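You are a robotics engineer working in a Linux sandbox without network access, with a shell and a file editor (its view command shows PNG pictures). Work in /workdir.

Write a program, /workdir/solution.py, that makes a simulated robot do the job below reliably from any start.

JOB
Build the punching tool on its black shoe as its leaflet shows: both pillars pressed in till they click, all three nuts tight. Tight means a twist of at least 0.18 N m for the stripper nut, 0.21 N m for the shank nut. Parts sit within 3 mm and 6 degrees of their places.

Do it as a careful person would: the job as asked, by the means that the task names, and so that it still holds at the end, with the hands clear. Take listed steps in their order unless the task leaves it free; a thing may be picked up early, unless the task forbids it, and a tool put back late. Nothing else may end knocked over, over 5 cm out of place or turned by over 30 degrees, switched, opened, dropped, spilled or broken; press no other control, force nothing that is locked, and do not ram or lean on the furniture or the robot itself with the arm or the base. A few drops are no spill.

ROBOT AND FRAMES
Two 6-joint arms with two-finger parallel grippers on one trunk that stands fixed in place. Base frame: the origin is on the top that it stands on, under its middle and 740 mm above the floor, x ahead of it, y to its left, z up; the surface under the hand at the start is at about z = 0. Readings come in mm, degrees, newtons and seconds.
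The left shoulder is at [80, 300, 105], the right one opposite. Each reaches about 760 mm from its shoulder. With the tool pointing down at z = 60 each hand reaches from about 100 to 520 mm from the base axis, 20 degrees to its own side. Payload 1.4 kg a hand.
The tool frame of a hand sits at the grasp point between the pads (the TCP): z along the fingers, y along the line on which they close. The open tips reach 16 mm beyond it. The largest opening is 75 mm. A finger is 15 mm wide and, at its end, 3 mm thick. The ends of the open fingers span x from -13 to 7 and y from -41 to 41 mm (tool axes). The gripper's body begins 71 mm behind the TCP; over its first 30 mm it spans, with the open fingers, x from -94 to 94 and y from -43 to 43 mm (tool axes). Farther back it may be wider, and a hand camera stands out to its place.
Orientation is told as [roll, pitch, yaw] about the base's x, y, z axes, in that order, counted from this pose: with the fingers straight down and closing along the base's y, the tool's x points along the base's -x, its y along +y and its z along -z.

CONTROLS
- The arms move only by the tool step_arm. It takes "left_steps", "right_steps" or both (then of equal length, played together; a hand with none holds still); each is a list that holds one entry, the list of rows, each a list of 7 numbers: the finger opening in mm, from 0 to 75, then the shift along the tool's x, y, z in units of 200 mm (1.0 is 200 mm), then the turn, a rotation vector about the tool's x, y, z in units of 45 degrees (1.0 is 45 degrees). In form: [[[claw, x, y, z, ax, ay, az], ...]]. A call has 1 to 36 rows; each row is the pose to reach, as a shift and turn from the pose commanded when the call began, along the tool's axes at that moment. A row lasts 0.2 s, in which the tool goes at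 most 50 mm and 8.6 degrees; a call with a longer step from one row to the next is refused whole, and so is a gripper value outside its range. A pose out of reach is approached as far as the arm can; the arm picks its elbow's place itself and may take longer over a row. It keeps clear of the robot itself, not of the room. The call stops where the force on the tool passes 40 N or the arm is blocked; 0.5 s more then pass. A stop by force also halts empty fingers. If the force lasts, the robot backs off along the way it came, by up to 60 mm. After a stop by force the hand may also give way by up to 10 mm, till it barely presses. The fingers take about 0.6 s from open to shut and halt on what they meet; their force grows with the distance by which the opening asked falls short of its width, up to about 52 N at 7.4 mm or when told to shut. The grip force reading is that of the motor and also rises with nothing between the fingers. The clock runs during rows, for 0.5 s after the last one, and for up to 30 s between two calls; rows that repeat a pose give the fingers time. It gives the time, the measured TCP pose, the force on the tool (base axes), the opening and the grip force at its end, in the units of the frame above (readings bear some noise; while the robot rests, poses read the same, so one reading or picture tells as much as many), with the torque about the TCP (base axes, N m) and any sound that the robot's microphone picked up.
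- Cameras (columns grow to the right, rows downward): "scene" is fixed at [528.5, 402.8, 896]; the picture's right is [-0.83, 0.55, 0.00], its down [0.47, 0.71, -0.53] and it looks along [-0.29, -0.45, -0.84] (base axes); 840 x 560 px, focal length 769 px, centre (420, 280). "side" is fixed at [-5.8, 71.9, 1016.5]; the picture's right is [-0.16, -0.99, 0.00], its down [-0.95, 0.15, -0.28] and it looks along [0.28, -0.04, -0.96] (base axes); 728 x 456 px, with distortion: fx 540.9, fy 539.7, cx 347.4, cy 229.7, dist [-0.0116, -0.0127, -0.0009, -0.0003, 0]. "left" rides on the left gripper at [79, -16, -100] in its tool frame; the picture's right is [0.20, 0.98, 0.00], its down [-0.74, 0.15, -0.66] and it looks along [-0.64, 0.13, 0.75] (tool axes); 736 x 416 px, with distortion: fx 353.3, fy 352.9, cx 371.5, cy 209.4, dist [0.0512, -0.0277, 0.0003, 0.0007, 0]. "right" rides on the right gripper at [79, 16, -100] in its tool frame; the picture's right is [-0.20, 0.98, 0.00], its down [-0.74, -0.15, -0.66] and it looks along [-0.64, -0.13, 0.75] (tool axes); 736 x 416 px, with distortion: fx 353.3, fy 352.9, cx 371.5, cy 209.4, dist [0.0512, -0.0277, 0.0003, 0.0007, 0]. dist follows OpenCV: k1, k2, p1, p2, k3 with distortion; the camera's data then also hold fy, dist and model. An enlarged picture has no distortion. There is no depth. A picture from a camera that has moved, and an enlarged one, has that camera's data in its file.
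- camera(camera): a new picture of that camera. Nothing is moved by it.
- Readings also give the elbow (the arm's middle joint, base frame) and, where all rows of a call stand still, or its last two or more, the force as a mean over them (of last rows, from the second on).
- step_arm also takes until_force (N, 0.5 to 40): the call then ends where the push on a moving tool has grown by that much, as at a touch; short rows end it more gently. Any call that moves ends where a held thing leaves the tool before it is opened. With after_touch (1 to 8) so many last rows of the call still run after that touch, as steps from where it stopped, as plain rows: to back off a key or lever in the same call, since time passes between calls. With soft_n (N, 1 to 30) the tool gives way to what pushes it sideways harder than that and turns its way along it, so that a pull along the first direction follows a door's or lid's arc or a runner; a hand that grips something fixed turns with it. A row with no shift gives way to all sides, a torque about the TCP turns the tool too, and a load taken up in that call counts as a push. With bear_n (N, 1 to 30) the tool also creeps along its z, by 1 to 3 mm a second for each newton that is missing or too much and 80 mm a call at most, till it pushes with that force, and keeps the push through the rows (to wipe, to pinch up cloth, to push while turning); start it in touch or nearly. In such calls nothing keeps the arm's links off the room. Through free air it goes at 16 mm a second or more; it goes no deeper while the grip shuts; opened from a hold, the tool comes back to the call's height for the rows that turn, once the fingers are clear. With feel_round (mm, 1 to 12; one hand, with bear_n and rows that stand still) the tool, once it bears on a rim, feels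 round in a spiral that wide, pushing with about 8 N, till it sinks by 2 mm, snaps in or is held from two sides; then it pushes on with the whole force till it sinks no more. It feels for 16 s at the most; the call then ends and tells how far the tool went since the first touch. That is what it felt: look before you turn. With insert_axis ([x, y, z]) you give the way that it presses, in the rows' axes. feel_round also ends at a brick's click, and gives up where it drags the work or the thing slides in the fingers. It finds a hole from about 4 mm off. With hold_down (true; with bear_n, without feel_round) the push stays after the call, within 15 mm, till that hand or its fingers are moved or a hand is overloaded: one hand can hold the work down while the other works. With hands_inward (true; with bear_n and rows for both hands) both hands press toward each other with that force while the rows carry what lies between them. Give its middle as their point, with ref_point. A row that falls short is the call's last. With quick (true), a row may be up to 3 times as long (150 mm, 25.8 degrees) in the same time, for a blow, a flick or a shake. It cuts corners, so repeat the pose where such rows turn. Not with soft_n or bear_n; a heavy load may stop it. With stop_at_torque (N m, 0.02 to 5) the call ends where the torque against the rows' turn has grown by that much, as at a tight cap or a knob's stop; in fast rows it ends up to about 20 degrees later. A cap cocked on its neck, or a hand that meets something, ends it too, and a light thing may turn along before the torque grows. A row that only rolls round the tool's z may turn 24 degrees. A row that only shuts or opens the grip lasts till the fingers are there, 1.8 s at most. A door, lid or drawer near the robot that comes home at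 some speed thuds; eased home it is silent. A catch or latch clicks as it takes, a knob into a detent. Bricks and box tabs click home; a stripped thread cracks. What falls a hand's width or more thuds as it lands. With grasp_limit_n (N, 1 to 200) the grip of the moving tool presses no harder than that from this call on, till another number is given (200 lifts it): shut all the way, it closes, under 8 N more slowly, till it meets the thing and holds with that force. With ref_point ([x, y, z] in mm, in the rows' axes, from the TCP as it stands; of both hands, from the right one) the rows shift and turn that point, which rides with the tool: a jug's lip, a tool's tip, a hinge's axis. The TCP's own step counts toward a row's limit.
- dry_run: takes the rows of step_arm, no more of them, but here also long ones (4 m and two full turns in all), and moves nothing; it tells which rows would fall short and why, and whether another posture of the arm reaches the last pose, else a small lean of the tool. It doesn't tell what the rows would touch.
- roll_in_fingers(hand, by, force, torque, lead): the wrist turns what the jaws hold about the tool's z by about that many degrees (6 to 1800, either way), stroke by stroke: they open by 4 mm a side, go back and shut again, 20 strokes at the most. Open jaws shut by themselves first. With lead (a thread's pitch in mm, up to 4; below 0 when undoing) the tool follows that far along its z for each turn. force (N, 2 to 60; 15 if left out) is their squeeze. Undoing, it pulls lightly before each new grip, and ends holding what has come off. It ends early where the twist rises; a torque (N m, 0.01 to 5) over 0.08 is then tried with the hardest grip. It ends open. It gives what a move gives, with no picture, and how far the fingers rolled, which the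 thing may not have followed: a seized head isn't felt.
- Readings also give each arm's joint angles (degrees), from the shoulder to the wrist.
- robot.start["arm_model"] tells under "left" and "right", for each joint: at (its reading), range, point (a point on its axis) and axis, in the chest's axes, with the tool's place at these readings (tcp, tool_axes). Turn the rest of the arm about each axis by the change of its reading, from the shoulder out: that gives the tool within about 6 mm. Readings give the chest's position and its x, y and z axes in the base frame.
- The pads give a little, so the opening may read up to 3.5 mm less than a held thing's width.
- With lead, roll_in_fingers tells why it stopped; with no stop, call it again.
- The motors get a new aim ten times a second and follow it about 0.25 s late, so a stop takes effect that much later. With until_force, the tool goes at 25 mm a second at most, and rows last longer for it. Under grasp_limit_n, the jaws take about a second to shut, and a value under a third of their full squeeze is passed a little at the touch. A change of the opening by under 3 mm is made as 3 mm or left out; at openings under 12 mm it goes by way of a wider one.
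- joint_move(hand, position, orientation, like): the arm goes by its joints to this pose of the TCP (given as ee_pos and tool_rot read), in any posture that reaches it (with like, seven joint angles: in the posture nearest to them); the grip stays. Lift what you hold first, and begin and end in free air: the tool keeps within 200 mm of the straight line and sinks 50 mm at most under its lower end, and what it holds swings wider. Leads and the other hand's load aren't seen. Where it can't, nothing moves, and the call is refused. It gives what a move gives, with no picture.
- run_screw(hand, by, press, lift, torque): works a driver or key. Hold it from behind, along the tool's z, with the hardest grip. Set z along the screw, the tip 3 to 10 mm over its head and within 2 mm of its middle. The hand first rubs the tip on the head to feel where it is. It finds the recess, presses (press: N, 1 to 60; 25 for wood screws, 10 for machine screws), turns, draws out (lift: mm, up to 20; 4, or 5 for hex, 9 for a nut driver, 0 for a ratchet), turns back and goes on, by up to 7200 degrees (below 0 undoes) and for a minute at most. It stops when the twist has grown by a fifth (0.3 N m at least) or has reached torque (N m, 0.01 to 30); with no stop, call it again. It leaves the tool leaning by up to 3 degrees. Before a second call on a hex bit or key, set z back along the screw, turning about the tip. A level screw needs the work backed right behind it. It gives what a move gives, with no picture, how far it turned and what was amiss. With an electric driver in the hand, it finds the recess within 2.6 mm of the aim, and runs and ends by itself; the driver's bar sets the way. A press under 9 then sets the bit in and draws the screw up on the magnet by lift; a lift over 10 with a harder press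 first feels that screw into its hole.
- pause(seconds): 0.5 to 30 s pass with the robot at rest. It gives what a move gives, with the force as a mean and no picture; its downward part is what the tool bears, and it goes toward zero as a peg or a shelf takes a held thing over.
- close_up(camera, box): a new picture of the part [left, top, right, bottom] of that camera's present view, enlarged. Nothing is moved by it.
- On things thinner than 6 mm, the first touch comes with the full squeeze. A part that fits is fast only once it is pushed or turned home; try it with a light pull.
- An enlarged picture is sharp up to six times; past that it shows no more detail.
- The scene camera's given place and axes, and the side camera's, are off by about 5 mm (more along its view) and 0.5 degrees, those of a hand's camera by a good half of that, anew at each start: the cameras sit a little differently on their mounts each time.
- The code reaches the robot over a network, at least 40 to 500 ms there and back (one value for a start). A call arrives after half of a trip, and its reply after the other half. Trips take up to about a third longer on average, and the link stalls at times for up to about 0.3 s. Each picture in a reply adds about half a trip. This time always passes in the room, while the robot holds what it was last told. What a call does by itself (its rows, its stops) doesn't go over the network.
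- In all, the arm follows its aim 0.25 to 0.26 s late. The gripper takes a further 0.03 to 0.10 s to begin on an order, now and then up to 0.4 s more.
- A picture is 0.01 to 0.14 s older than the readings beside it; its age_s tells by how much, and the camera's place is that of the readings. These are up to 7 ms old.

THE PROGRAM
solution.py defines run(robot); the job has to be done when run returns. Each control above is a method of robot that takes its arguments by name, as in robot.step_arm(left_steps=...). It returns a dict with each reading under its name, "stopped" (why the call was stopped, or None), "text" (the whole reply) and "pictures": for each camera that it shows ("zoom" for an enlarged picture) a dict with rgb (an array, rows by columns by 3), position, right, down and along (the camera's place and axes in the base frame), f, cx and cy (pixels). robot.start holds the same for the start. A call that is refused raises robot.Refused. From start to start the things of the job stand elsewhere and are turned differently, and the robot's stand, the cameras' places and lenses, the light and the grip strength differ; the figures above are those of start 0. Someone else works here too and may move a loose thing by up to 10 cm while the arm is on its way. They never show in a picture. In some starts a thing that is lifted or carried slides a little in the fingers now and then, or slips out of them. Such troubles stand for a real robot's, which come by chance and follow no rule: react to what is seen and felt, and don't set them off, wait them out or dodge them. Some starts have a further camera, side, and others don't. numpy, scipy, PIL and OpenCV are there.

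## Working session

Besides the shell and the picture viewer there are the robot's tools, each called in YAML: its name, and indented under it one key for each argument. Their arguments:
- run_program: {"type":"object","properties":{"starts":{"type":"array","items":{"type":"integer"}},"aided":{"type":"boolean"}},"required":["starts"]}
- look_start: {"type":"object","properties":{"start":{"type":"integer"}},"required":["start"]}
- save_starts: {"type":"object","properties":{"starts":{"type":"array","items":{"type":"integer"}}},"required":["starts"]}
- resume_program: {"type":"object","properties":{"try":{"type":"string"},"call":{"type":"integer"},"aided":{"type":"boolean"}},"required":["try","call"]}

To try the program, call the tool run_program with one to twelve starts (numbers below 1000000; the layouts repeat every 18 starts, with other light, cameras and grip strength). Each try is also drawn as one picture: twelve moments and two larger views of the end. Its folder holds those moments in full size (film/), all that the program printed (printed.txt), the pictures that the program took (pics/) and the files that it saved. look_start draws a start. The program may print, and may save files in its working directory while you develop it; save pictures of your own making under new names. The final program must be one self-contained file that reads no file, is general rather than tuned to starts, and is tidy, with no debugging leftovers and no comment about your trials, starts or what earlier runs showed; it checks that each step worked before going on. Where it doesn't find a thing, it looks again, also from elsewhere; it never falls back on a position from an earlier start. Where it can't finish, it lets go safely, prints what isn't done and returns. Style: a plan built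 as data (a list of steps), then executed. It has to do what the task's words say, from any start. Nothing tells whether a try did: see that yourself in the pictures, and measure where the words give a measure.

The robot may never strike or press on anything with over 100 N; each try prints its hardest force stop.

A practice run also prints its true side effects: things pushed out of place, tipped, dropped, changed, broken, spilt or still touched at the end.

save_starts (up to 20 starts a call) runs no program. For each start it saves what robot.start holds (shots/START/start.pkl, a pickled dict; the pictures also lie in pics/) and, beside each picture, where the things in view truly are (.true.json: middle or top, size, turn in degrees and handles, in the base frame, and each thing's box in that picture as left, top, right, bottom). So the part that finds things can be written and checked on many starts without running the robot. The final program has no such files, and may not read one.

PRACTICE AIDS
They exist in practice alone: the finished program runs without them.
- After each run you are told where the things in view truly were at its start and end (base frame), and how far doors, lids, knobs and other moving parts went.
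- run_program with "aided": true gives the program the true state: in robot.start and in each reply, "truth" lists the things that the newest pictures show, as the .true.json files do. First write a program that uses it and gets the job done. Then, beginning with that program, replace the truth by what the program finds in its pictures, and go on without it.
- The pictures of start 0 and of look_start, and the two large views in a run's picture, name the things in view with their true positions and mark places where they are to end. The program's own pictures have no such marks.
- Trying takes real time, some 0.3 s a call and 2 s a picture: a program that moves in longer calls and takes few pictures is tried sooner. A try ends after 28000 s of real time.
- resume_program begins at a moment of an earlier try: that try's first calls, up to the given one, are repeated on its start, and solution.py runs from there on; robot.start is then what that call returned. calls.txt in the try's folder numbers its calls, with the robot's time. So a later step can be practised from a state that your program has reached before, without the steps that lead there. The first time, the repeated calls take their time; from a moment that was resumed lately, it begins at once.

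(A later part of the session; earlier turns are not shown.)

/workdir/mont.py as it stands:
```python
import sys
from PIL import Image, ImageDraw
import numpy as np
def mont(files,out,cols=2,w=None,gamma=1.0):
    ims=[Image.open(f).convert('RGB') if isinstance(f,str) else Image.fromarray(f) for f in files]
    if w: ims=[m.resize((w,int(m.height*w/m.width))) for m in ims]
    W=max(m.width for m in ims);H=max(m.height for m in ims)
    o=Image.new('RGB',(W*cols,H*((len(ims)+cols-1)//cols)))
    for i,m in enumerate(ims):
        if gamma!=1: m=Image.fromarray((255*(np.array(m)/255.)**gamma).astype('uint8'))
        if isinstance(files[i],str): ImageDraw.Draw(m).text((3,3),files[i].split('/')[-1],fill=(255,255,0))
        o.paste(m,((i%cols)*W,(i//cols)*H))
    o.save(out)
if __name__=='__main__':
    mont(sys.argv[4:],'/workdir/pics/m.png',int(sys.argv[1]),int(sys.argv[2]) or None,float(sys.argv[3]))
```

```bash
cd /workdir; ls; ls src dev runs; wc -l src/* dev/*.py; cat src/a_geom.py src/b_shape.py
```

```text
dev
mont.py
pics
runs
shots
solution.py
src
start0
dev:
__pycache__
armerr.py
dbg.py
dims.py
fing.py
kin.py
load.py
x0.py

runs:
002_start0
003_start4
004_start0
005_start0

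src:
a_geom.py
b_shape.py
c_parts.py
d_view.py
  122 src/a_geom.py
  108 src/b_shape.py
   29 src/c_parts.py
  169 src/d_view.py
   25 dev/armerr.py
   13 dev/dbg.py
   71 dev/dims.py
   51 dev/fing.py
   33 dev/kin.py
    4 dev/load.py
   46 dev/x0.py
  671 total
"""Build the punching tool on its shoe, step by step as its leaflet shows.

Lengths are in mm and angles in radians; a pose is a 4 x 4 matrix in the base frame.
"""
import itertools
import re

import cv2
import numpy as np
from numpy.linalg import inv, norm
from scipy.spatial import ConvexHull
from scipy.spatial.transform import Rotation

DEG = np.pi / 180
UP = np.array([0., 0., 1.])


class Trouble(Exception):
    """A step did not work out."""


# ---------------------------------------------------------------- poses

def shift(x=0., y=0., z=0.):
    out = np.zeros(np.broadcast(x, y, z).shape + (4, 4)) + np.eye(4)
    out[..., 0, 3], out[..., 1, 3], out[..., 2, 3] = x, y, z
    return out


def turn(axis, angle):
    """Rotation about the axis 'x', 'y' or 'z'; an array of angles gives a stack of poses."""
    i, j = {'x': (1, 2), 'y': (2, 0), 'z': (0, 1)}[axis]
    out = np.zeros(np.shape(angle) + (4, 4)) + np.eye(4)
    out[..., i, i] = out[..., j, j] = np.cos(angle)
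    out[..., j, i] = np.sin(angle)
    out[..., i, j] = -np.sin(angle)
    return out


def pose_of(rotation, position):
    out = np.eye(4)
    out[:3, :3], out[:3, 3] = rotation, position
    return out


def nudge(step):
    """The pose for a step of six numbers: a shift and a rotation vector."""
    return pose_of(cv2.Rodrigues(np.array(step[3:6], float))[0], step[:3])


def step_of(pose):
    return np.r_[pose[:3, 3], Rotation.from_matrix(pose[:3, :3]).as_rotvec()]


def carry(pose, points):
    return points @ np.swapaxes(pose[..., :3, :3], -1, -2) + pose[..., None, :3, 3]


def unit(vector):
    return vector / (norm(vector, axis=-1, keepdims=True) + 1e-12)


def wrap(angle, period=2 * np.pi):
    return (angle + period / 2) % period - period / 2


def angle_between(a, b):
    return np.arccos(np.clip(np.sum(unit(a) * unit(b), -1), -1, 1))


def swing(a, b):
    """The smallest rotation that takes direction a to direction b."""
    return nudge(np.r_[0, 0, 0, unit(np.cross(a, b)) * angle_between(a, b)])


# ---------------------------------------------------------------- the arms' kinematics

SHOULDERS = {'left': np.array([60., 300., 105.]), 'right': np.array([60., -300., 105.])}
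SHOULDER_OUT, UPPER_ARM, FOREARM, WRIST, HAND = 20., 264., (-60., 245.), 74., (44., 0., 166.25)
JOINT_LOW = np.array([-148, -88, 2, -88, -88, -118]) * DEG
JOINT_HIGH = np.array([148, 118, 175, 88, 88, 118]) * DEG
TOOL_DOWN = np.diag([-1., 1., -1., 1.])


def links(side, q):
    """Poses of the turret, upper arm, forearm, wrist, wrist's crossing and tool."""
    q = np.moveaxis(np.asarray(q, float), -1, 0)
    turret = shift(*SHOULDERS[side]) @ turn('z', q[0])
    upper = turret @ shift(x=SHOULDER_OUT) @ turn('y', q[1])
    fore = upper @ shift(z=UPPER_ARM) @ turn('y', q[2])
    wrist = fore @ shift(x=FOREARM[0], z=FOREARM[1]) @ turn('y', q[3])
    crossing = wrist @ shift(z=WRIST) @ turn('x', q[4])
    return turret, upper, fore, wrist, crossing, crossing @ turn('z', q[5]) @ shift(*HAND)


def forward(side, q):
    return links(side, q)[-1]


def joints_for(side, tool):
    """Joint angles (elbow up) for one tool pose or a stack; NaN where it is too far."""
    centre = tool[..., :3, 3] - tool[..., :3, :3] @ np.array(HAND) - SHOULDERS[side]
    heading = np.arctan2(centre[..., 1], centre[..., 0])
    local = turn('z', -heading) @ tool
    pitch = np.arctan2(local[..., 0, 2], local[..., 2, 2]) % (2 * np.pi)
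    out = np.hypot(centre[..., 0], centre[..., 1]) - SHOULDER_OUT - WRIST * np.sin(pitch)
    high = centre[..., 2] - WRIST * np.cos(pitch)
    fore = np.hypot(*FOREARM)
    cos = (out ** 2 + high ** 2 - UPPER_ARM ** 2 - fore ** 2) / (2 * UPPER_ARM * fore)
    bend = np.arccos(np.where(abs(cos) <= 1, cos, np.nan))
    lean = np.arctan2(out, high) - np.arctan2(fore * np.sin(bend), UPPER_ARM + fore * cos)
    elbow = bend + np.arctan2(-FOREARM[0], FOREARM[1])
    return np.stack([heading, lean, elbow, pitch - lean - elbow,
                     -np.arcsin(np.clip(local[..., 1, 2], -1, 1)),
                     np.arctan2(local[..., 1, 0], local[..., 1, 1])], -1)


def joint_room(q):
    """How far the nearest joint is from its end; a stretched elbow counts as an end."""
    room = np.minimum(q - JOINT_LOW, JOINT_HIGH - q).min(-1)
    return np.nan_to_num(np.minimum(room, (q[..., 2] - 24 * DEG) / 2), nan=-1.)


# ---------------------------------------------------------------- shapes

class Shape:
    """A body of cones and convex hulls, with the edges that a camera can see on it."""

    def __init__(self, pitch=2.):
        self.pitch = pitch
        self.cones, self.hulls, self.outlined = [], [], []
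        self.points, self.tangents = np.zeros((0, 3)), np.zeros((0, 3))
        self.corners = np.zeros((0, 3))

    def add_edge(self, points, tangents):
        self.points = np.vstack([self.points, points])
        self.tangents = np.vstack([self.tangents, np.broadcast_to(tangents, points.shape)])
        return self

    def spaced(self, a, b):
        count = max(2, int(norm(b - a) / self.pitch))
        return a + np.outer((np.arange(count) + .5) / count, b - a)

    def line(self, *corners):
        corners = np.array(corners, float)
        for a, b in zip(corners, corners[1:]):
            self.add_edge(self.spaced(a, b), unit(b - a))
        return self

    def ring(self, radius, z, x=0., y=0.):
        angle = np.linspace(0, 2 * np.pi, max(14, int(7 * radius / self.pitch)), endpoint=False)
        cos, sin = np.cos(angle), np.sin(angle)
        return self.add_edge(np.c_[x + radius * cos, y + radius * sin, z + 0 * cos],
                             np.c_[-sin, cos, 0 * cos])

    def lathe(self, profile, x=0., y=0., rings=None):
        """A turned body from (radius, z) pairs; rings picks the pairs that show as an edge."""
        for k, (radius, z) in enumerate(profile):
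            if rings is None or k in rings:
                self.ring(radius, z, x, y)
            box = [(x + i * radius, y + j * radius, z) for i in (-1, 1) for j in (-1, 1)]
            self.corners = np.vstack([self.corners, box])
        self.cones += [(x, y, z0, r0, z1, r1)
                       for (r0, z0), (r1, z1) in zip(profile, profile[1:]) if z1 > z0]
        return self

    def hull(self, corners):
        corners = np.array(corners, float)
        self.hulls.append(np.unique(ConvexHull(corners).equations.round(5), axis=0))
        self.corners = np.vstack([self.corners, corners])
        return self

    def block(self, low, high, edges=True):
        corners = np.array(list(itertools.product(*zip(low, high))), float)
        for a, b in itertools.combinations(corners, 2):
            if edges and np.sum(a != b) == 1:
                self.line(a, b)
        return self.hull(corners)

    def hides(self, eye, points, swell=0.):
        """Which points the body hides from the eye, all in the body's own frame."""
        hidden = np.zeros(len(points), bool)
        way = eye - points
        with np.errstate(divide='ignore', invalid='ignore'):
            for planes in self.hulls:
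                outside = points @ planes[:, :3].T + planes[:, 3] - swell
                rate = way @ planes[:, :3].T + 1e-9
                cut = -outside / rate
                hidden |= (np.where(rate < 0, cut, 0).max(1).clip(0)
                           < np.where(rate > 0, cut, 1).min(1).clip(None, 1))
            for x, y, z0, r0, z1, r1 in self.cones:
                ends = (np.array([[z0 - swell], [z1 + swell]]) - points[:, 2]) / (way[:, 2] + 1e-9)
                first, last = ends.min(0).clip(0), ends.max(0).clip(None, 1)
                slope = (r1 - r0) / (z1 - z0)
                dx, dy = points[:, 0] - x, points[:, 1] - y
                radius, growth = r0 + swell + slope * (points[:, 2] - z0), slope * way[:, 2]
                a = way[:, 0] ** 2 + way[:, 1] ** 2 - growth ** 2
                b = dx * way[:, 0] + dy * way[:, 1] - radius * growth
                t = np.stack([first, last, np.clip(-b / a, first, last)])
                inside = a * t * t + 2 * b * t + dx * dx + dy * dy - radius ** 2 < 0
                hidden |= (first < last) & inside.any(0)
        return hidden

    def edges(self, eye):
        """Points and tangents of the edges and outlines that are in view of the eye."""
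        points, tangents = [self.points], [self.tangents]
        for x, y, z0, r0, z1, r1 in self.cones:
            cos = (r0 + (r1 - r0) * (eye[2] - z0) / (z1 - z0)) / (np.hypot(eye[0] - x, eye[1] - y) + 1e-9)
            for sign in (-1, 1) if abs(cos) < 1 and z1 - z0 > 2.5 else ():
                angle = np.arctan2(eye[1] - y, eye[0] - x) + sign * np.arccos(cos)
                a, b = (np.array([x + r * np.cos(angle), y + r * np.sin(angle), z])
                        for r, z in ((r0, z0), (r1, z1)))
                points.append(self.spaced(a, b))
                tangents.append(np.broadcast_to(unit(b - a), points[-1].shape))
        points, tangents = np.vstack(points), np.vstack(tangents)
        seen = ~self.hides(eye, points, -.2)
        return points[seen], tangents[seen]

    def distance(self, points):
        """Distance of the points from the body (a lower bound near corners), below 0 inside."""
        out = np.full(points.shape[:-1], np.inf)
        for planes in self.hulls:
            out = np.minimum(out, (points @ planes[:, :3].T + planes[:, 3]).max(-1))
        for x, y, z0, r0, z1, r1 in self.cones:
            radial = np.hypot(points[..., 0] - x, points[..., 1] - y) - max(r0, r1)
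            axial = abs(points[..., 2] - (z0 + z1) / 2) - (z1 - z0) / 2
            out = np.minimum(out, np.where((radial > 0) & (axial > 0), np.hypot(radial, axial),
                                           np.maximum(radial, axial)))
        return out
```

```bash
cd /workdir; cat src/c_parts.py src/d_view.py dev/dbg.py dev/load.py
```

```text
# ---------------------------------------------------------------- the things, as measured

SHOE_TOP, STUD_Y, BORE_X, BAR_SEAT = 20., 30., 55., 34.


def shoe_shape():
    shape = Shape(2.5).block((-75, -45, 0), (75, 45, SHOE_TOP)).ring(14, SHOE_TOP)
    for sign in (-1, 1):
        shape.ring(8.2, SHOE_TOP, sign * BORE_X)
        shape.lathe([(7, SHOE_TOP), (7, BAR_SEAT), (3, BAR_SEAT), (3, 53.5), (2, 55)], 0, sign * STUD_Y, (1, 4))
    return shape


def hand_shape(opening):
    """The two fingers and the gripper's body in the tool frame, with the fingers' outlines."""
    shape = Shape(1.5)
    for sign in (-1, 1):
        def at(*corners):
            return [(x, sign * (y + opening / 2), z) for x, y, z in corners]
        shape.line(*at((7, 23, -50), (6.8, 7.2, -11.5), (6.3, 2.7, 16), (6.3, 0, 16),
                       (-5.7, 0, 16), (-25.8, 0, -10), (-43.2, 0, -35)))
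        middle = [(6.8, 0, -11.5), (6.8, 7.2, -11.5), (-27, 0, -11.5), (-27, 7.2, -11.5)]
        upper = [(7, 0, -50), (7, 23, -50), (-60, 0, -50), (-60, 23, -50)]
        shape.hull(at((6.3, 0, 16), (6.3, 2.7, 16), (-5.7, 0, 16), (-5.7, 2.7, 16), *middle))
        shape.hull(at(*middle, *upper))
        shape.hull(at(*upper, *itertools.product((7, -94), (0, 25), (-60, -72))))
    return shape.block((-94, -45, -100), (10, 45, -64), edges=False)


# ---------------------------------------------------------------- pictures and fitting shapes to them

class View:
    """One picture, free of distortion. pose is the camera's: x right, y down, z ahead."""

    def __init__(self, picture):
        rgb = picture['rgb']
        self.f, self.centre = picture['f'], np.array([picture['cx'], picture['cy']]) - .5
        if picture.get('dist') is not None:
            lens = np.array([[self.f, 0, self.centre[0]], [0, picture['fy'], self.centre[1]], [0, 0, 1]])
            plain = lens.copy()
            plain[1, 1] = self.f
            rgb = cv2.undistort(rgb, lens, np.array(picture['dist'], float), None, plain)
        self.image = np.log(rgb.astype(np.float32) + 14)
        self.size = np.array(rgb.shape[1::-1])
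        axes = np.array([picture['right'], picture['down'], picture['along']]).T
        self.given = pose_of(Rotation.from_matrix(axes).as_matrix(), picture['position'])
        self.pose = self.given
        self.screens = []  # (shape, its pose from the camera, margin) of the robot's own parts
        self.answers = {}

    def project(self, points):
        """Pixels of points that are given in the camera's frame."""
        return self.f * points[..., :2] / np.maximum(points[..., 2:], 1.) + self.centre

    def shows(self, points, screens=(), border=3):
        pixels = self.project(points)
        seen = (points[:, 2] > 10) & ((pixels > border) & (pixels < self.size - 1 - border)).all(1)
        for shape, pose, margin in [*self.screens, *screens]:
            if seen.any():
                back = inv(pose)
                seen[seen] = ~shape.hides(back[:3, 3], carry(back, points[seen]), margin)
        return seen

    def outline(self, shape, pose, screens=(), own=False):
        """The visible edge points of a shape at a pose (from the camera), their pixels and normals."""
        points, tangents = shape.edges(inv(pose)[:3, 3])
        ahead = carry(pose, points)
        seen = self.shows(ahead, screens) if not own else (self.project(ahead) < self.size - 4).all(1)
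        points, ahead, tangents = points[seen], ahead[seen], tangents[seen] @ pose[:3, :3].T
        along = tangents[:, :2] - ahead[:, :2] * tangents[:, 2:] / ahead[:, 2:]
        keep = norm(along, axis=1) > .25
        return points[keep], ahead[keep], unit(along[keep, ::-1] * [-1, 1])

    def find_edges(self, pixels, normals, reach):
        """For each pixel, the offset along its normal to the likeliest edge, and that edge's clearness."""
        stride = max(1., reach / 14)
        count = int(np.ceil(reach / stride)) + 3
        image = self.blurred(.6 * round(stride) + .15)
        offsets = np.arange(-count, count + 1) * stride
        grid = (pixels[:, None, None] + offsets[:, None, None] * normals[:, None, None]
                + np.arange(-3, 4)[:, None] * stride * (normals[:, ::-1] * [1, -1])[:, None, None])
        grid = grid.reshape(len(pixels), -1, 2).astype(np.float32)
        samples = cv2.remap(image, grid, None, cv2.INTER_LINEAR, borderMode=cv2.BORDER_REPLICATE)
        profile = samples.reshape(len(pixels), len(offsets), -1, 3).mean(2)
        slope = norm(profile[:, 2:] - profile[:, :-2], axis=2)
        before, middle, after = slope[:, :-2], slope[:, 1:-1], slope[:, 2:]
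        floor = max(.045, 2.2 * np.percentile(slope, 30))
        clear = np.where((middle >= before) & (middle > after), middle ** 2 / (middle ** 2 + floor ** 2), 0)
        offsets = offsets[2:-2]
        best = np.argmax(clear * middle ** .25 * np.exp(-.7 * (offsets / reach) ** 2), 1)
        pick = np.arange(len(pixels)), best
        bend = np.minimum(before[pick] - 2 * middle[pick] + after[pick], -1e-6)
        return offsets[best] + stride * np.clip((before[pick] - after[pick]) / (2 * bend), -.5, .5), clear[pick]

    def blurred(self, sigma):
        if sigma not in self.answers:
            self.answers[sigma] = cv2.GaussianBlur(self.image, (0, 0), sigma)
        return self.answers[sigma]

    def edge_maps(self, scale):
        """How clearly an edge runs through each cell of scale x scale pixels, for 8 directions."""
        if ('edges', scale) not in self.answers:
            image = cv2.GaussianBlur(self.image, (0, 0), .55 * scale + .25)
            image = image[scale // 2::scale, scale // 2::scale]
            gx, gy = (cv2.Sobel(image, cv2.CV_32F, k, 1 - k) / 4 for k in (1, 0))
            floor = max(.05, 2.5 * float(np.median(norm(gx, axis=2))))
            maps = []
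            for angle in np.arange(8) * np.pi / 8:
                cos, sin = np.float32(np.cos(angle)), np.float32(np.sin(angle))
                across = ((gx * cos + gy * sin) ** 2).sum(2)
                along = ((gy * cos - gx * sin) ** 2).sum(2)
                clear = (across - 2 * along).clip(0) / (across + along + floor ** 2)
                maps.append(np.pad(clear - .5 * cv2.blur(clear, (11, 11)), 1))
            self.answers['edges', scale] = np.array(maps, np.float32)
        return self.answers['edges', scale]

    def edge_score(self, pixels, normals, scale):
        """Looks up the edge maps; pixels outside the picture count as no edge."""
        maps = self.edge_maps(scale)
        cells = np.rint((pixels - scale // 2) / scale + 1).astype(int)
        direction = np.rint(np.arctan2(normals[..., 1], normals[..., 0]) * 8 / np.pi).astype(int) % 8
        return maps[direction, cells[..., 1].clip(0, maps.shape[1] - 1), cells[..., 0].clip(0, maps.shape[2] - 1)]

    def best_slide(self, outlines, reach):
        """The shift in the picture, of up to reach pixels, that lays the outlines best on its edges."""
        pixels = self.project(np.vstack([o[1] for o in outlines]))
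        normals = np.vstack([o[2] for o in outlines])
        if len(pixels) < 8:
            return np.zeros(2)
        thin, scale = 1 + len(pixels) // 260, int(np.clip(reach // 22, 2, 6))
        steps = np.arange(-int(reach / scale), int(reach / scale) + 1) * scale
        slides = np.stack(np.meshgrid(steps, steps), -1).reshape(-1, 2)
        score = self.edge_score(pixels[::thin] + slides[:, None], normals[::thin], scale).mean(1)
        return slides[np.argmax(score * (1 - .2 * (norm(slides, axis=1) / reach) ** 2))].astype(float)


class Sighting:
    """A shape in a view; place(x) gives its pose from the camera for the unknowns x."""

    def __init__(self, view, shape, place, screens=lambda x: (), own=False):
        self.view, self.shape, self.place, self.screens, self.own = view, shape, place, screens, own
        self.support, self.count = 0., 0

    def outline(self, x):
        return self.view.outline(self.shape, self.place(x), self.screens(x), self.own)

    def equations(self, x, reach, slide=None):
        """Rows of the linearised fit in mm: their gradients, misses and clearness."""
        view, pose = self.view, self.place(x)
        points, ahead, normals = self.outline(x)
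        self.count, self.support = len(points), 0.
        if len(points) < 4:
            return np.zeros((0, len(x))), np.zeros(0), np.zeros(0), np.zeros(0)
        size = ahead[:, 2] / view.f
        if slide is None:
            miss, clear = view.find_edges(view.project(ahead), normals, max(2., reach / np.median(size)))
        else:
            miss, clear = normals @ slide, np.ones(len(points))
        push = np.c_[normals, -np.sum(normals * ahead[:, :2], 1) / ahead[:, 2]] @ pose[:3, :3]
        back = inv(pose)
        change = np.array([back @ self.place(x + step) - np.eye(4) for step in np.eye(len(x)) * 1e-5]) * 1e5
        twist = np.c_[change[:, :3, 3], change[:, 2, 1], change[:, 0, 2], change[:, 1, 0]]
        self.support = float(np.mean(clear * (abs(miss) < np.maximum(1.2, .5 / size))))
        return np.c_[push, np.cross(points, push)] @ twist.T, miss * size, clear, np.hypot(.2, .5 * size)


def fit(sightings, start, spread, search=0., reaches=(3., 2., 1.2, .8, .6)):
    """Moves the unknowns till the shapes lie on the pictures' edges.

    spread is how uncertain the start is (deviations or a covariance), search how far in mm the
    shapes may lie from it in the pictures. Gives the unknowns and their covariance.
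    """
    start = np.array(start, float)
    prior = inv(np.diag(np.square(spread)) if np.ndim(spread) == 1 else spread)
    x, known = start, prior
    for reach in ([None] if search else []) + list(reaches):
        slides = {}
        for view in {s.view for s in sightings} if reach is None else ():
            outlines = [s.outline(x) for s in sightings if s.view is view]
            depths = np.concatenate([o[1][:, 2] for o in outlines])
            if len(depths):
                slides[view] = view.best_slide(outlines, search * view.f / np.median(depths))
        rows = [s.equations(x, reach, slides.get(s.view)) for s in sightings]
        share = np.concatenate([np.full(len(r[1]), 25 / (25 + len(r[1]))) for r in rows])
        gradient, miss, clear, noise = (np.concatenate(column) for column in zip(*rows))
        step = np.zeros(len(x))
        for narrowing in (1., .6, .4, .3):
            scale = np.maximum(noise, (reach or 8.) * narrowing)
            left = miss - gradient @ step
            weight = share * clear / (1 + (left / scale) ** 2) ** 2 / np.maximum(noise, .4 * scale) ** 2
            known = prior + gradient.T @ (weight[:, None] * gradient)
            step = np.linalg.solve(known, prior @ (start - x) + gradient.T @ (weight * miss))
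        x = x + step
    for sighting in sightings:
        sighting.equations(x, .6)
    return x, inv(known)

import sys,pickle,json,glob,time
sys.path.insert(0,'/workdir/dev');sys.path.insert(0,'/workdir')
from load import load
load(globals())
from mont import mont
np.set_printoptions(suppress=True,linewidth=170,precision=2)
def rgb_of(view,gamma=.7): return np.ascontiguousarray((255*((np.exp(view.image)-14).clip(0,255)/255)**gamma).astype('uint8'))
def draw(im,view,shape,pose,screens=(),col=(0,255,0),own=False):
    p,a,n=view.outline(shape,pose,screens,own)
    for u in view.project(a): cv2.circle(im,(int(u[0]*16),int(u[1]*16)),12,col,-1,cv2.LINE_AA,4)
    return im
def read_tool(r,h): 
    a=np.radians(r[h+'_tool_rot']);return shift(*r[h+'_ee_pos'])@turn('z',a[2])@turn('y',a[1])@turn('x',a[0])@TOOL_DOWN
import glob,os,sys
def source(): return ''.join(open(f).read() for f in sorted(glob.glob('/workdir/src/*.py')))
def load(g):
    for f in sorted(glob.glob('/workdir/src/*.py')): exec(compile(open(f).read(),f,'exec'),g)
```

```bash
cd /workdir; cat dev/dims.py dev/armerr.py dev/x0.py; cat mont.py
```

```text
from dbg import *
from scipy.optimize import least_squares
def shoe(d):
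    s=Shape(2.5).block((-75,-45,0),(75,45,d['h'])).ring(d['rp'],d['h'])
    for k in(-1,1):
        s.ring(d['rb'],d['h'],k*d['xb']).lathe([(d['rs'],d['h']),(d['rs'],d['zs']),(d['rt'],d['zs']),(d['rt'],53.5),(2,55)],0,k*d['ys'],rings=(1,4))
    return s
def bar(d):
    s=Shape().block((-13,-43,0),(13,43,10)).ring(d['rc'],10)
    for k in(-1,1): s.ring(d['r'],10,0,k*d['y'])
    return s
def plate(d):
    s=Shape(2.5).block((-75,-22,0),(75,22,d['h'])).lathe([(d['rb'],d['h']),(d['rb'],26)],rings=(1,)).ring(d['rc'],26)
    for k in(-1,1): s.ring(d['r'],d['h'],k*d['x'])
    return s
def die(d): return Shape(1.5).lathe([(d['r'],0),(d['r'],21),(d['r2'],22)],rings=(0,2)).ring(d['ri'],22)
def nut(d): return Shape(1.5).lathe([(d['r'],0),(d['r'],d['h'])]).ring(d['ri'],d['h'])
def spring(d): return Shape(1.5).lathe([(d['r'],2),(d['r'],d['h'])]).ring(d['ri'],d['h'])
def pillar(d): return Shape(1.5).lathe([(d['rf'],0),(d['rf'],d['z1']),(13,d['z1']),(13,d['z2']),(d['r'],d['z2']),(d['r'],d['z3']),(d['rt'],99)],rings=(0,2,3,6))
def shank(d): return Shape(1.5).lathe([(d['r'],0),(d['r'],d['z']),(d['rs'],d['z']),(d['rs'],44)],rings=(0,1,3)).ring(d['ri'],0)
def rack(d):
    s=Shape(2.5).block((-d['l'],-d['w'],0),(d['l'],d['w'],d['h'])).lathe([(d['rp'],d['h']),(d['rp'],d['zh']),(7.5,d['zh']),(7.5,69)],rings=(2,3))
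    for k in(-1,1): s.ring(d['r'],d['h'],k*d['x'])
    return s
M={'die shoe':(shoe,dict(h=20,rp=15,rb=9.5,xb=52,rs=7,zs=35,rt=3,ys=29)),'stripper bar':(bar,dict(rc=5,r=4,y=29)),'punch plate':(plate,dict(h=16,rb=9,rc=5.5,r=9,x=52)),'round die':(die,dict(r=13.5,r2=12.5,ri=4)),'stripper nut':(nut,dict(r=12.3,h=14,ri=3.3)),'die spring':(spring,dict(r=12.5,h=42,ri=8.3)),'guide pillar':(pillar,dict(rf=8,z1=12,z2=16,r=8,z3=93,rt=6)),'shank nut':(shank,dict(r=14.5,z=25,rs=9,ri=10)),'round punch':(rack,dict(l=70,w=20,h=30,rp=5,zh=63,r=9,x=45))}
s,o=pickle.load(open('../runs/005_start0/out.pkl','rb'))
ims=[]
for name,k in [('die shoe',0),('shank nut',0),('stripper bar',0),('stripper nut',1),('guide pillar',1),('punch plate',0),('round die',0),('round punch',0),('die spring',0)]:
    if len(sys.argv)>1 and name not in sys.argv[1:]: continue
    t=[t for t in s['truth'] if t['name']==name][k]
    P=shift(*t['centre'])@turn('z',t['yaw']*DEG)
    if t['tilt']: P=P@turn('x',t['tilt']*DEG)
    P=P@shift(z=-t['size'][2]/2)
    if name=='round punch':P[2,3]=0
    mk,d=M[name];d=dict(d);V=[View(e['c']['pictures']['zoom']) for e in o if e['what']==name]
    Ps=[]
    for v in V:
        best=None
        for flip in ([np.eye(4)] if not t['tilt'] else [shift(z=t['size'][2]/2)@turn('y',a*np.pi/2)@shift(z=-t['size'][2]/2) for a in range(4)]):
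            X=inv(v.pose)@P@flip
            sg=Sighting(v,mk(d),lambda x:X@nudge(x))
            x,_=fit([sg],np.zeros(6),[10,10,10,.06,.06,.06],search=25,reaches=(5,4,3,3,2,2,1.2))
            if best is None or sg.support>best[0]:best=(sg.support,X@nudge(x),flip)
        Ps.append(best[1]);print(round(best[0],2),step_of(best[2])[3:],end=' ')
    P0=[p.copy() for p in Ps];keys=list(d);d0=np.array([d[k] for k in keys],float)
    for reach in(3,2.5,2,2,1.5,1.5,1,1,.7,.7,.5):
        sh=mk(d);obs=[]
        for v,X in zip(V,Ps):
            p,a,n=v.outline(sh,X);px=v.project(a);m,c=v.find_edges(px,n,max(2,reach*v.f/a[:,2].mean()));obs.append((p,n,px+n*m[:,None],c,a[:,2]/v.f))
        # numeric derivative through nearest points of the perturbed shape
        from scipy.spatial import cKDTree
        J=[];r=[];w=[]
        for i,(v,X,(p,n,q,c,sz)) in enumerate(zip(V,Ps,obs)):
            px=v.project(carry(X,p));Ji=np.zeros((len(p),len(keys)+6*len(V)))
            for j,kk in enumerate(keys):
                p2,_=mk({**d,kk:d[kk]+1e-3}).edges(inv(X)[:3,3]);dd,ix=cKDTree(p2).query(p)
                Ji[:,j]=np.where(dd<.01,((v.project(carry(X,p2[ix]))-px)*n).sum(1)/1e-3,0)
            for j in range(6): Ji[:,len(keys)+6*i+j]=((v.project(carry(X@nudge(np.eye(6)[j]*1e-5),p))-px)*n).sum(1)/1e-5
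            J.append(Ji*sz[:,None]);r.append(((q-px)*n).sum(1)*sz);w.append(c)
        J=np.vstack(J);r=np.concatenate(r);w=np.concatenate(w);st=np.zeros(J.shape[1])
        pr=np.r_[np.ones(len(keys))*.3,np.tile([.02,.02,.02,300,300,300],len(V))]
        for it in range(4):
            ww=w/(1+((r-J@st)/(reach*.5))**2)**2
            st=np.linalg.solve(J.T@(ww[:,None]*J)+np.diag(pr),J.T@(ww*r))
        for j,kk in enumerate(keys): d[kk]+=st[j]
        Ps=[X@nudge(st[len(keys)+6*i:][:6]) for i,X in enumerate(Ps)]
    print('\n',name,{k:round(float(v),2) for k,v in d.items()})
    for v,X in zip(V,Ps):
        W=v.pose@X;print('    ',(W@[0,0,t['size'][2]/2,1])[:3]-t['centre'],np.degrees(step_of(W@inv(P))[3:]));ims.append(draw(rgb_of(v),v,mk(d),X))
mont(ims[:15],'../pics/m.png',3,640)
if len(ims)>15:mont(ims[15:],'../pics/m1.png',3,640)
from dbg import *
def mount_of(views):
    sg=[]
    for v,t,w in views:
        hs=hand_shape(w);hs.hulls=[];sg.append(Sighting(v,hs,lambda x,v=v,t=t:inv(inv(t)@v.pose@nudge(x))))
    x,_=fit(sg,np.zeros(6),[3,3,3,.005,.005,.005],search=9);return inv(views[0][1])@views[0][0].pose@nudge(x),x
def data(run,S=None,show=False):
    s,o=pickle.load(open(run+'/out.pkl','rb'))
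    t=[t for t in s['truth'] if t['name']=='die shoe'][0]
    S=shift(*t['centre'][:2])@turn('z',t['yaw']*DEG);sh=shoe_shape();out={};ims=[]
    for h in('left','right'):
        Mn,x=mount_of([(View(s['pictures'][h]),read_tool(s,h),s[h+'_width'])]);print(h,x*[1,1,1,57.3,57.3,57.3]);out[h]=[]
        for e in o:
            if e['hand']!=h:continue
            v=View(list(e['c']['pictures'].values())[0]);t=read_tool(e['r'],h);v.screens=[(hand_shape(e['r'][h+'_width']),inv(Mn),1.5)]
            pl=lambda x:inv(t@nudge(x)@Mn)@S
            sg=Sighting(v,sh,pl);x,C=fit([sg],np.zeros(6),[10,10,10,.06,.06,.06],search=25,reaches=(6,5,4,3,2,1.2,.8,.6))
            q=joints_for(h,t);qt=joints_for(h,t@nudge(x));W=t@nudge(x)
            print('%.2f %3d'%(sg.support,sg.count),np.degrees(q).round(0),'dq',np.degrees(qt-q),'dp',W[:3,3]-t[:3,3],'dr',np.degrees(step_of(W@inv(t))[3:]),np.sqrt(np.diag(C))[:3].max().round(2))
            if sg.support>.5:out[h].append((q,W,C))
            ims.append(draw(rgb_of(v),v,sh,pl(x)))
    if show:mont(ims[:12],'../pics/m.png',3,600)
    return out
if __name__=='__main__':
    pickle.dump(data(sys.argv[1],show=True),open(sys.argv[1]+'/poses.pkl','wb'))
from kin import *
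import pickle
LO=np.radians([-148,-88,2,-88,-88,-118]);HI=np.radians([173,118,175,88,88,118])
class Arm:
    def __init__(s,robot,hand):
        s.robot=robot;s.hand=hand;s.w=75;s.log=[];s.r=robot.start;s.cmd=read(robot.start,hand)
    def note(s,r,kind):
        s.r=r
        q=q_of(s.hand,r[s.hand+'_joint angles']);qc=ik(s.hand,s.cmd);M=read(r,s.hand)
        print(kind,s.hand,'t',r['time_s'],'q',np.degrees(q).round(1),'err',np.degrees(ik(s.hand,M)-qc).round(2),'dp',(M[:3,3]-s.cmd[:3,3]).round(1),'F',r[s.hand+'_force'],r['stopped'],r.get('sound',''))
        s.log.append(dict(kind=kind,cmd=s.cmd.copy(),r={k:v for k,v in r.items() if k!='pictures'}))
        return r
    def jm(s,M):
        r=s.robot.joint_move(hand=s.hand,position=M[:3,3].tolist(),orientation=R2rpy(M[:3,:3]).tolist());s.cmd=M.copy();return s.note(r,'jm')
    def go(s,M,w=None,step=25,rot=6,hold=1,**kw):
        if w is not None:s.w=w
        D=np.linalg.inv(s.cmd)@M;rv=Rot.from_matrix(D[:3,:3]).as_rotvec(degrees=True)
        n=int(max(1,np.ceil(np.linalg.norm(D[:3,3])/step),np.ceil(np.linalg.norm(rv)/rot)))
        rows=[[s.w,*(D[:3,3]*min(1,(i+1)/n)/200),*(rv*min(1,(i+1)/n)/45)] for i in range(n+hold)]
        r=s.robot.step_arm(**{s.hand+'_steps':[[list(map(float,x)) for x in rows]]},**kw);s.cmd=M.copy();return s.note(r,'go')
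def ok(hand,M,m=3):
    q=ik(hand,M);return q is not None and (q>LO+np.radians(m)).all() and (q<HI-np.radians(m)).all() and q[2]>np.radians(30)
CAM={'left':T(np.array([[.2026,-.7389,-.6425],[.9793,.1526,.1331],[0,-.6562,.7546]]),(79,-16,-100)),'right':T(np.array([[-.2026,-.7389,-.6425],[.9793,-.1526,-.1331],[0,-.6562,.7546]]),(79,16,-100))}
import time
def jgo(s,M,w=None,hold=1,fast=1,**kw):
    if w is not None:s.w=w
    q0=ik(s.hand,s.cmd);q1=ik(s.hand,M)
    n=1
    while True:
        P=[fk(s.hand,q0+(q1-q0)*i/n) for i in range(n+1)]
        if all(np.linalg.norm(a[:3,3]-b[:3,3])<45*fast and Rot.from_matrix(a[:3,:3].T@b[:3,:3]).magnitude()<np.radians(8*fast) for a,b in zip(P,P[1:])):break
        n+=1
    rows=[]
    for A in P[1:]+[P[-1]]*hold:
        D=np.linalg.inv(s.cmd)@A;rows.append([float(x) for x in [s.w,*(D[:3,3]/200),*(Rot.from_matrix(D[:3,:3]).as_rotvec(degrees=True)/45)]])
    t=time.time()
    r=s.robot.step_arm(**{s.hand+'_steps':[rows]},**kw);s.cmd=M.copy()
    print('rows',len(rows),'real',round(time.time()-t,2),[l for l in r['text'].split('\n') if not l.startswith(('time_s','left_','right_','chest')) and 'joints allow' not in l])
    assert 'out of reach' not in r['text'] and not r['stopped']
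    return s.note(r,'go')
Arm.jgo=jgo
def zoom(robot,cam,C,P,half,f=353.3,cx=371.5,cy=209.4,W=736,H=416):
    d=np.linalg.inv(C)@[*P,1];u=cx+f*d[0]/d[2];v=cy+f*d[1]/d[2];h=min(half*f/d[2],H/2)
    w=h*W/H;u=np.clip(u,w,W-w);v=np.clip(v,h,H-h)
    t=time.time()
    r=robot.close_up(camera=cam,box=[int(u-w),int(v-h),int(u+w),int(v+h)]);print('zoom real',round(time.time()-t,2));return r
import sys
from PIL import Image, ImageDraw
import numpy as np
def mont(files,out,cols=2,w=None,gamma=1.0):
    ims=[Image.open(f).convert('RGB') if isinstance(f,str) else Image.fromarray(f) for f in files]
    if w: ims=[m.resize((w,int(m.height*w/m.width))) for m in ims]
    W=max(m.width for m in ims);H=max(m.height for m in ims)
    o=Image.new('RGB',(W*cols,H*((len(ims)+cols-1)//cols)))
    for i,m in enumerate(ims):
        if gamma!=1: m=Image.fromarray((255*(np.array(m)/255.)**gamma).astype('uint8'))
        if isinstance(files[i],str): ImageDraw.Draw(m).text((3,3),files[i].split('/')[-1],fill=(255,255,0))
        o.paste(m,((i%cols)*W,(i//cols)*H))
    o.save(out)
if __name__=='__main__':
    mont(sys.argv[4:],'/workdir/pics/m.png',int(sys.argv[1]),int(sys.argv[2]) or None,float(sys.argv[3]))
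```

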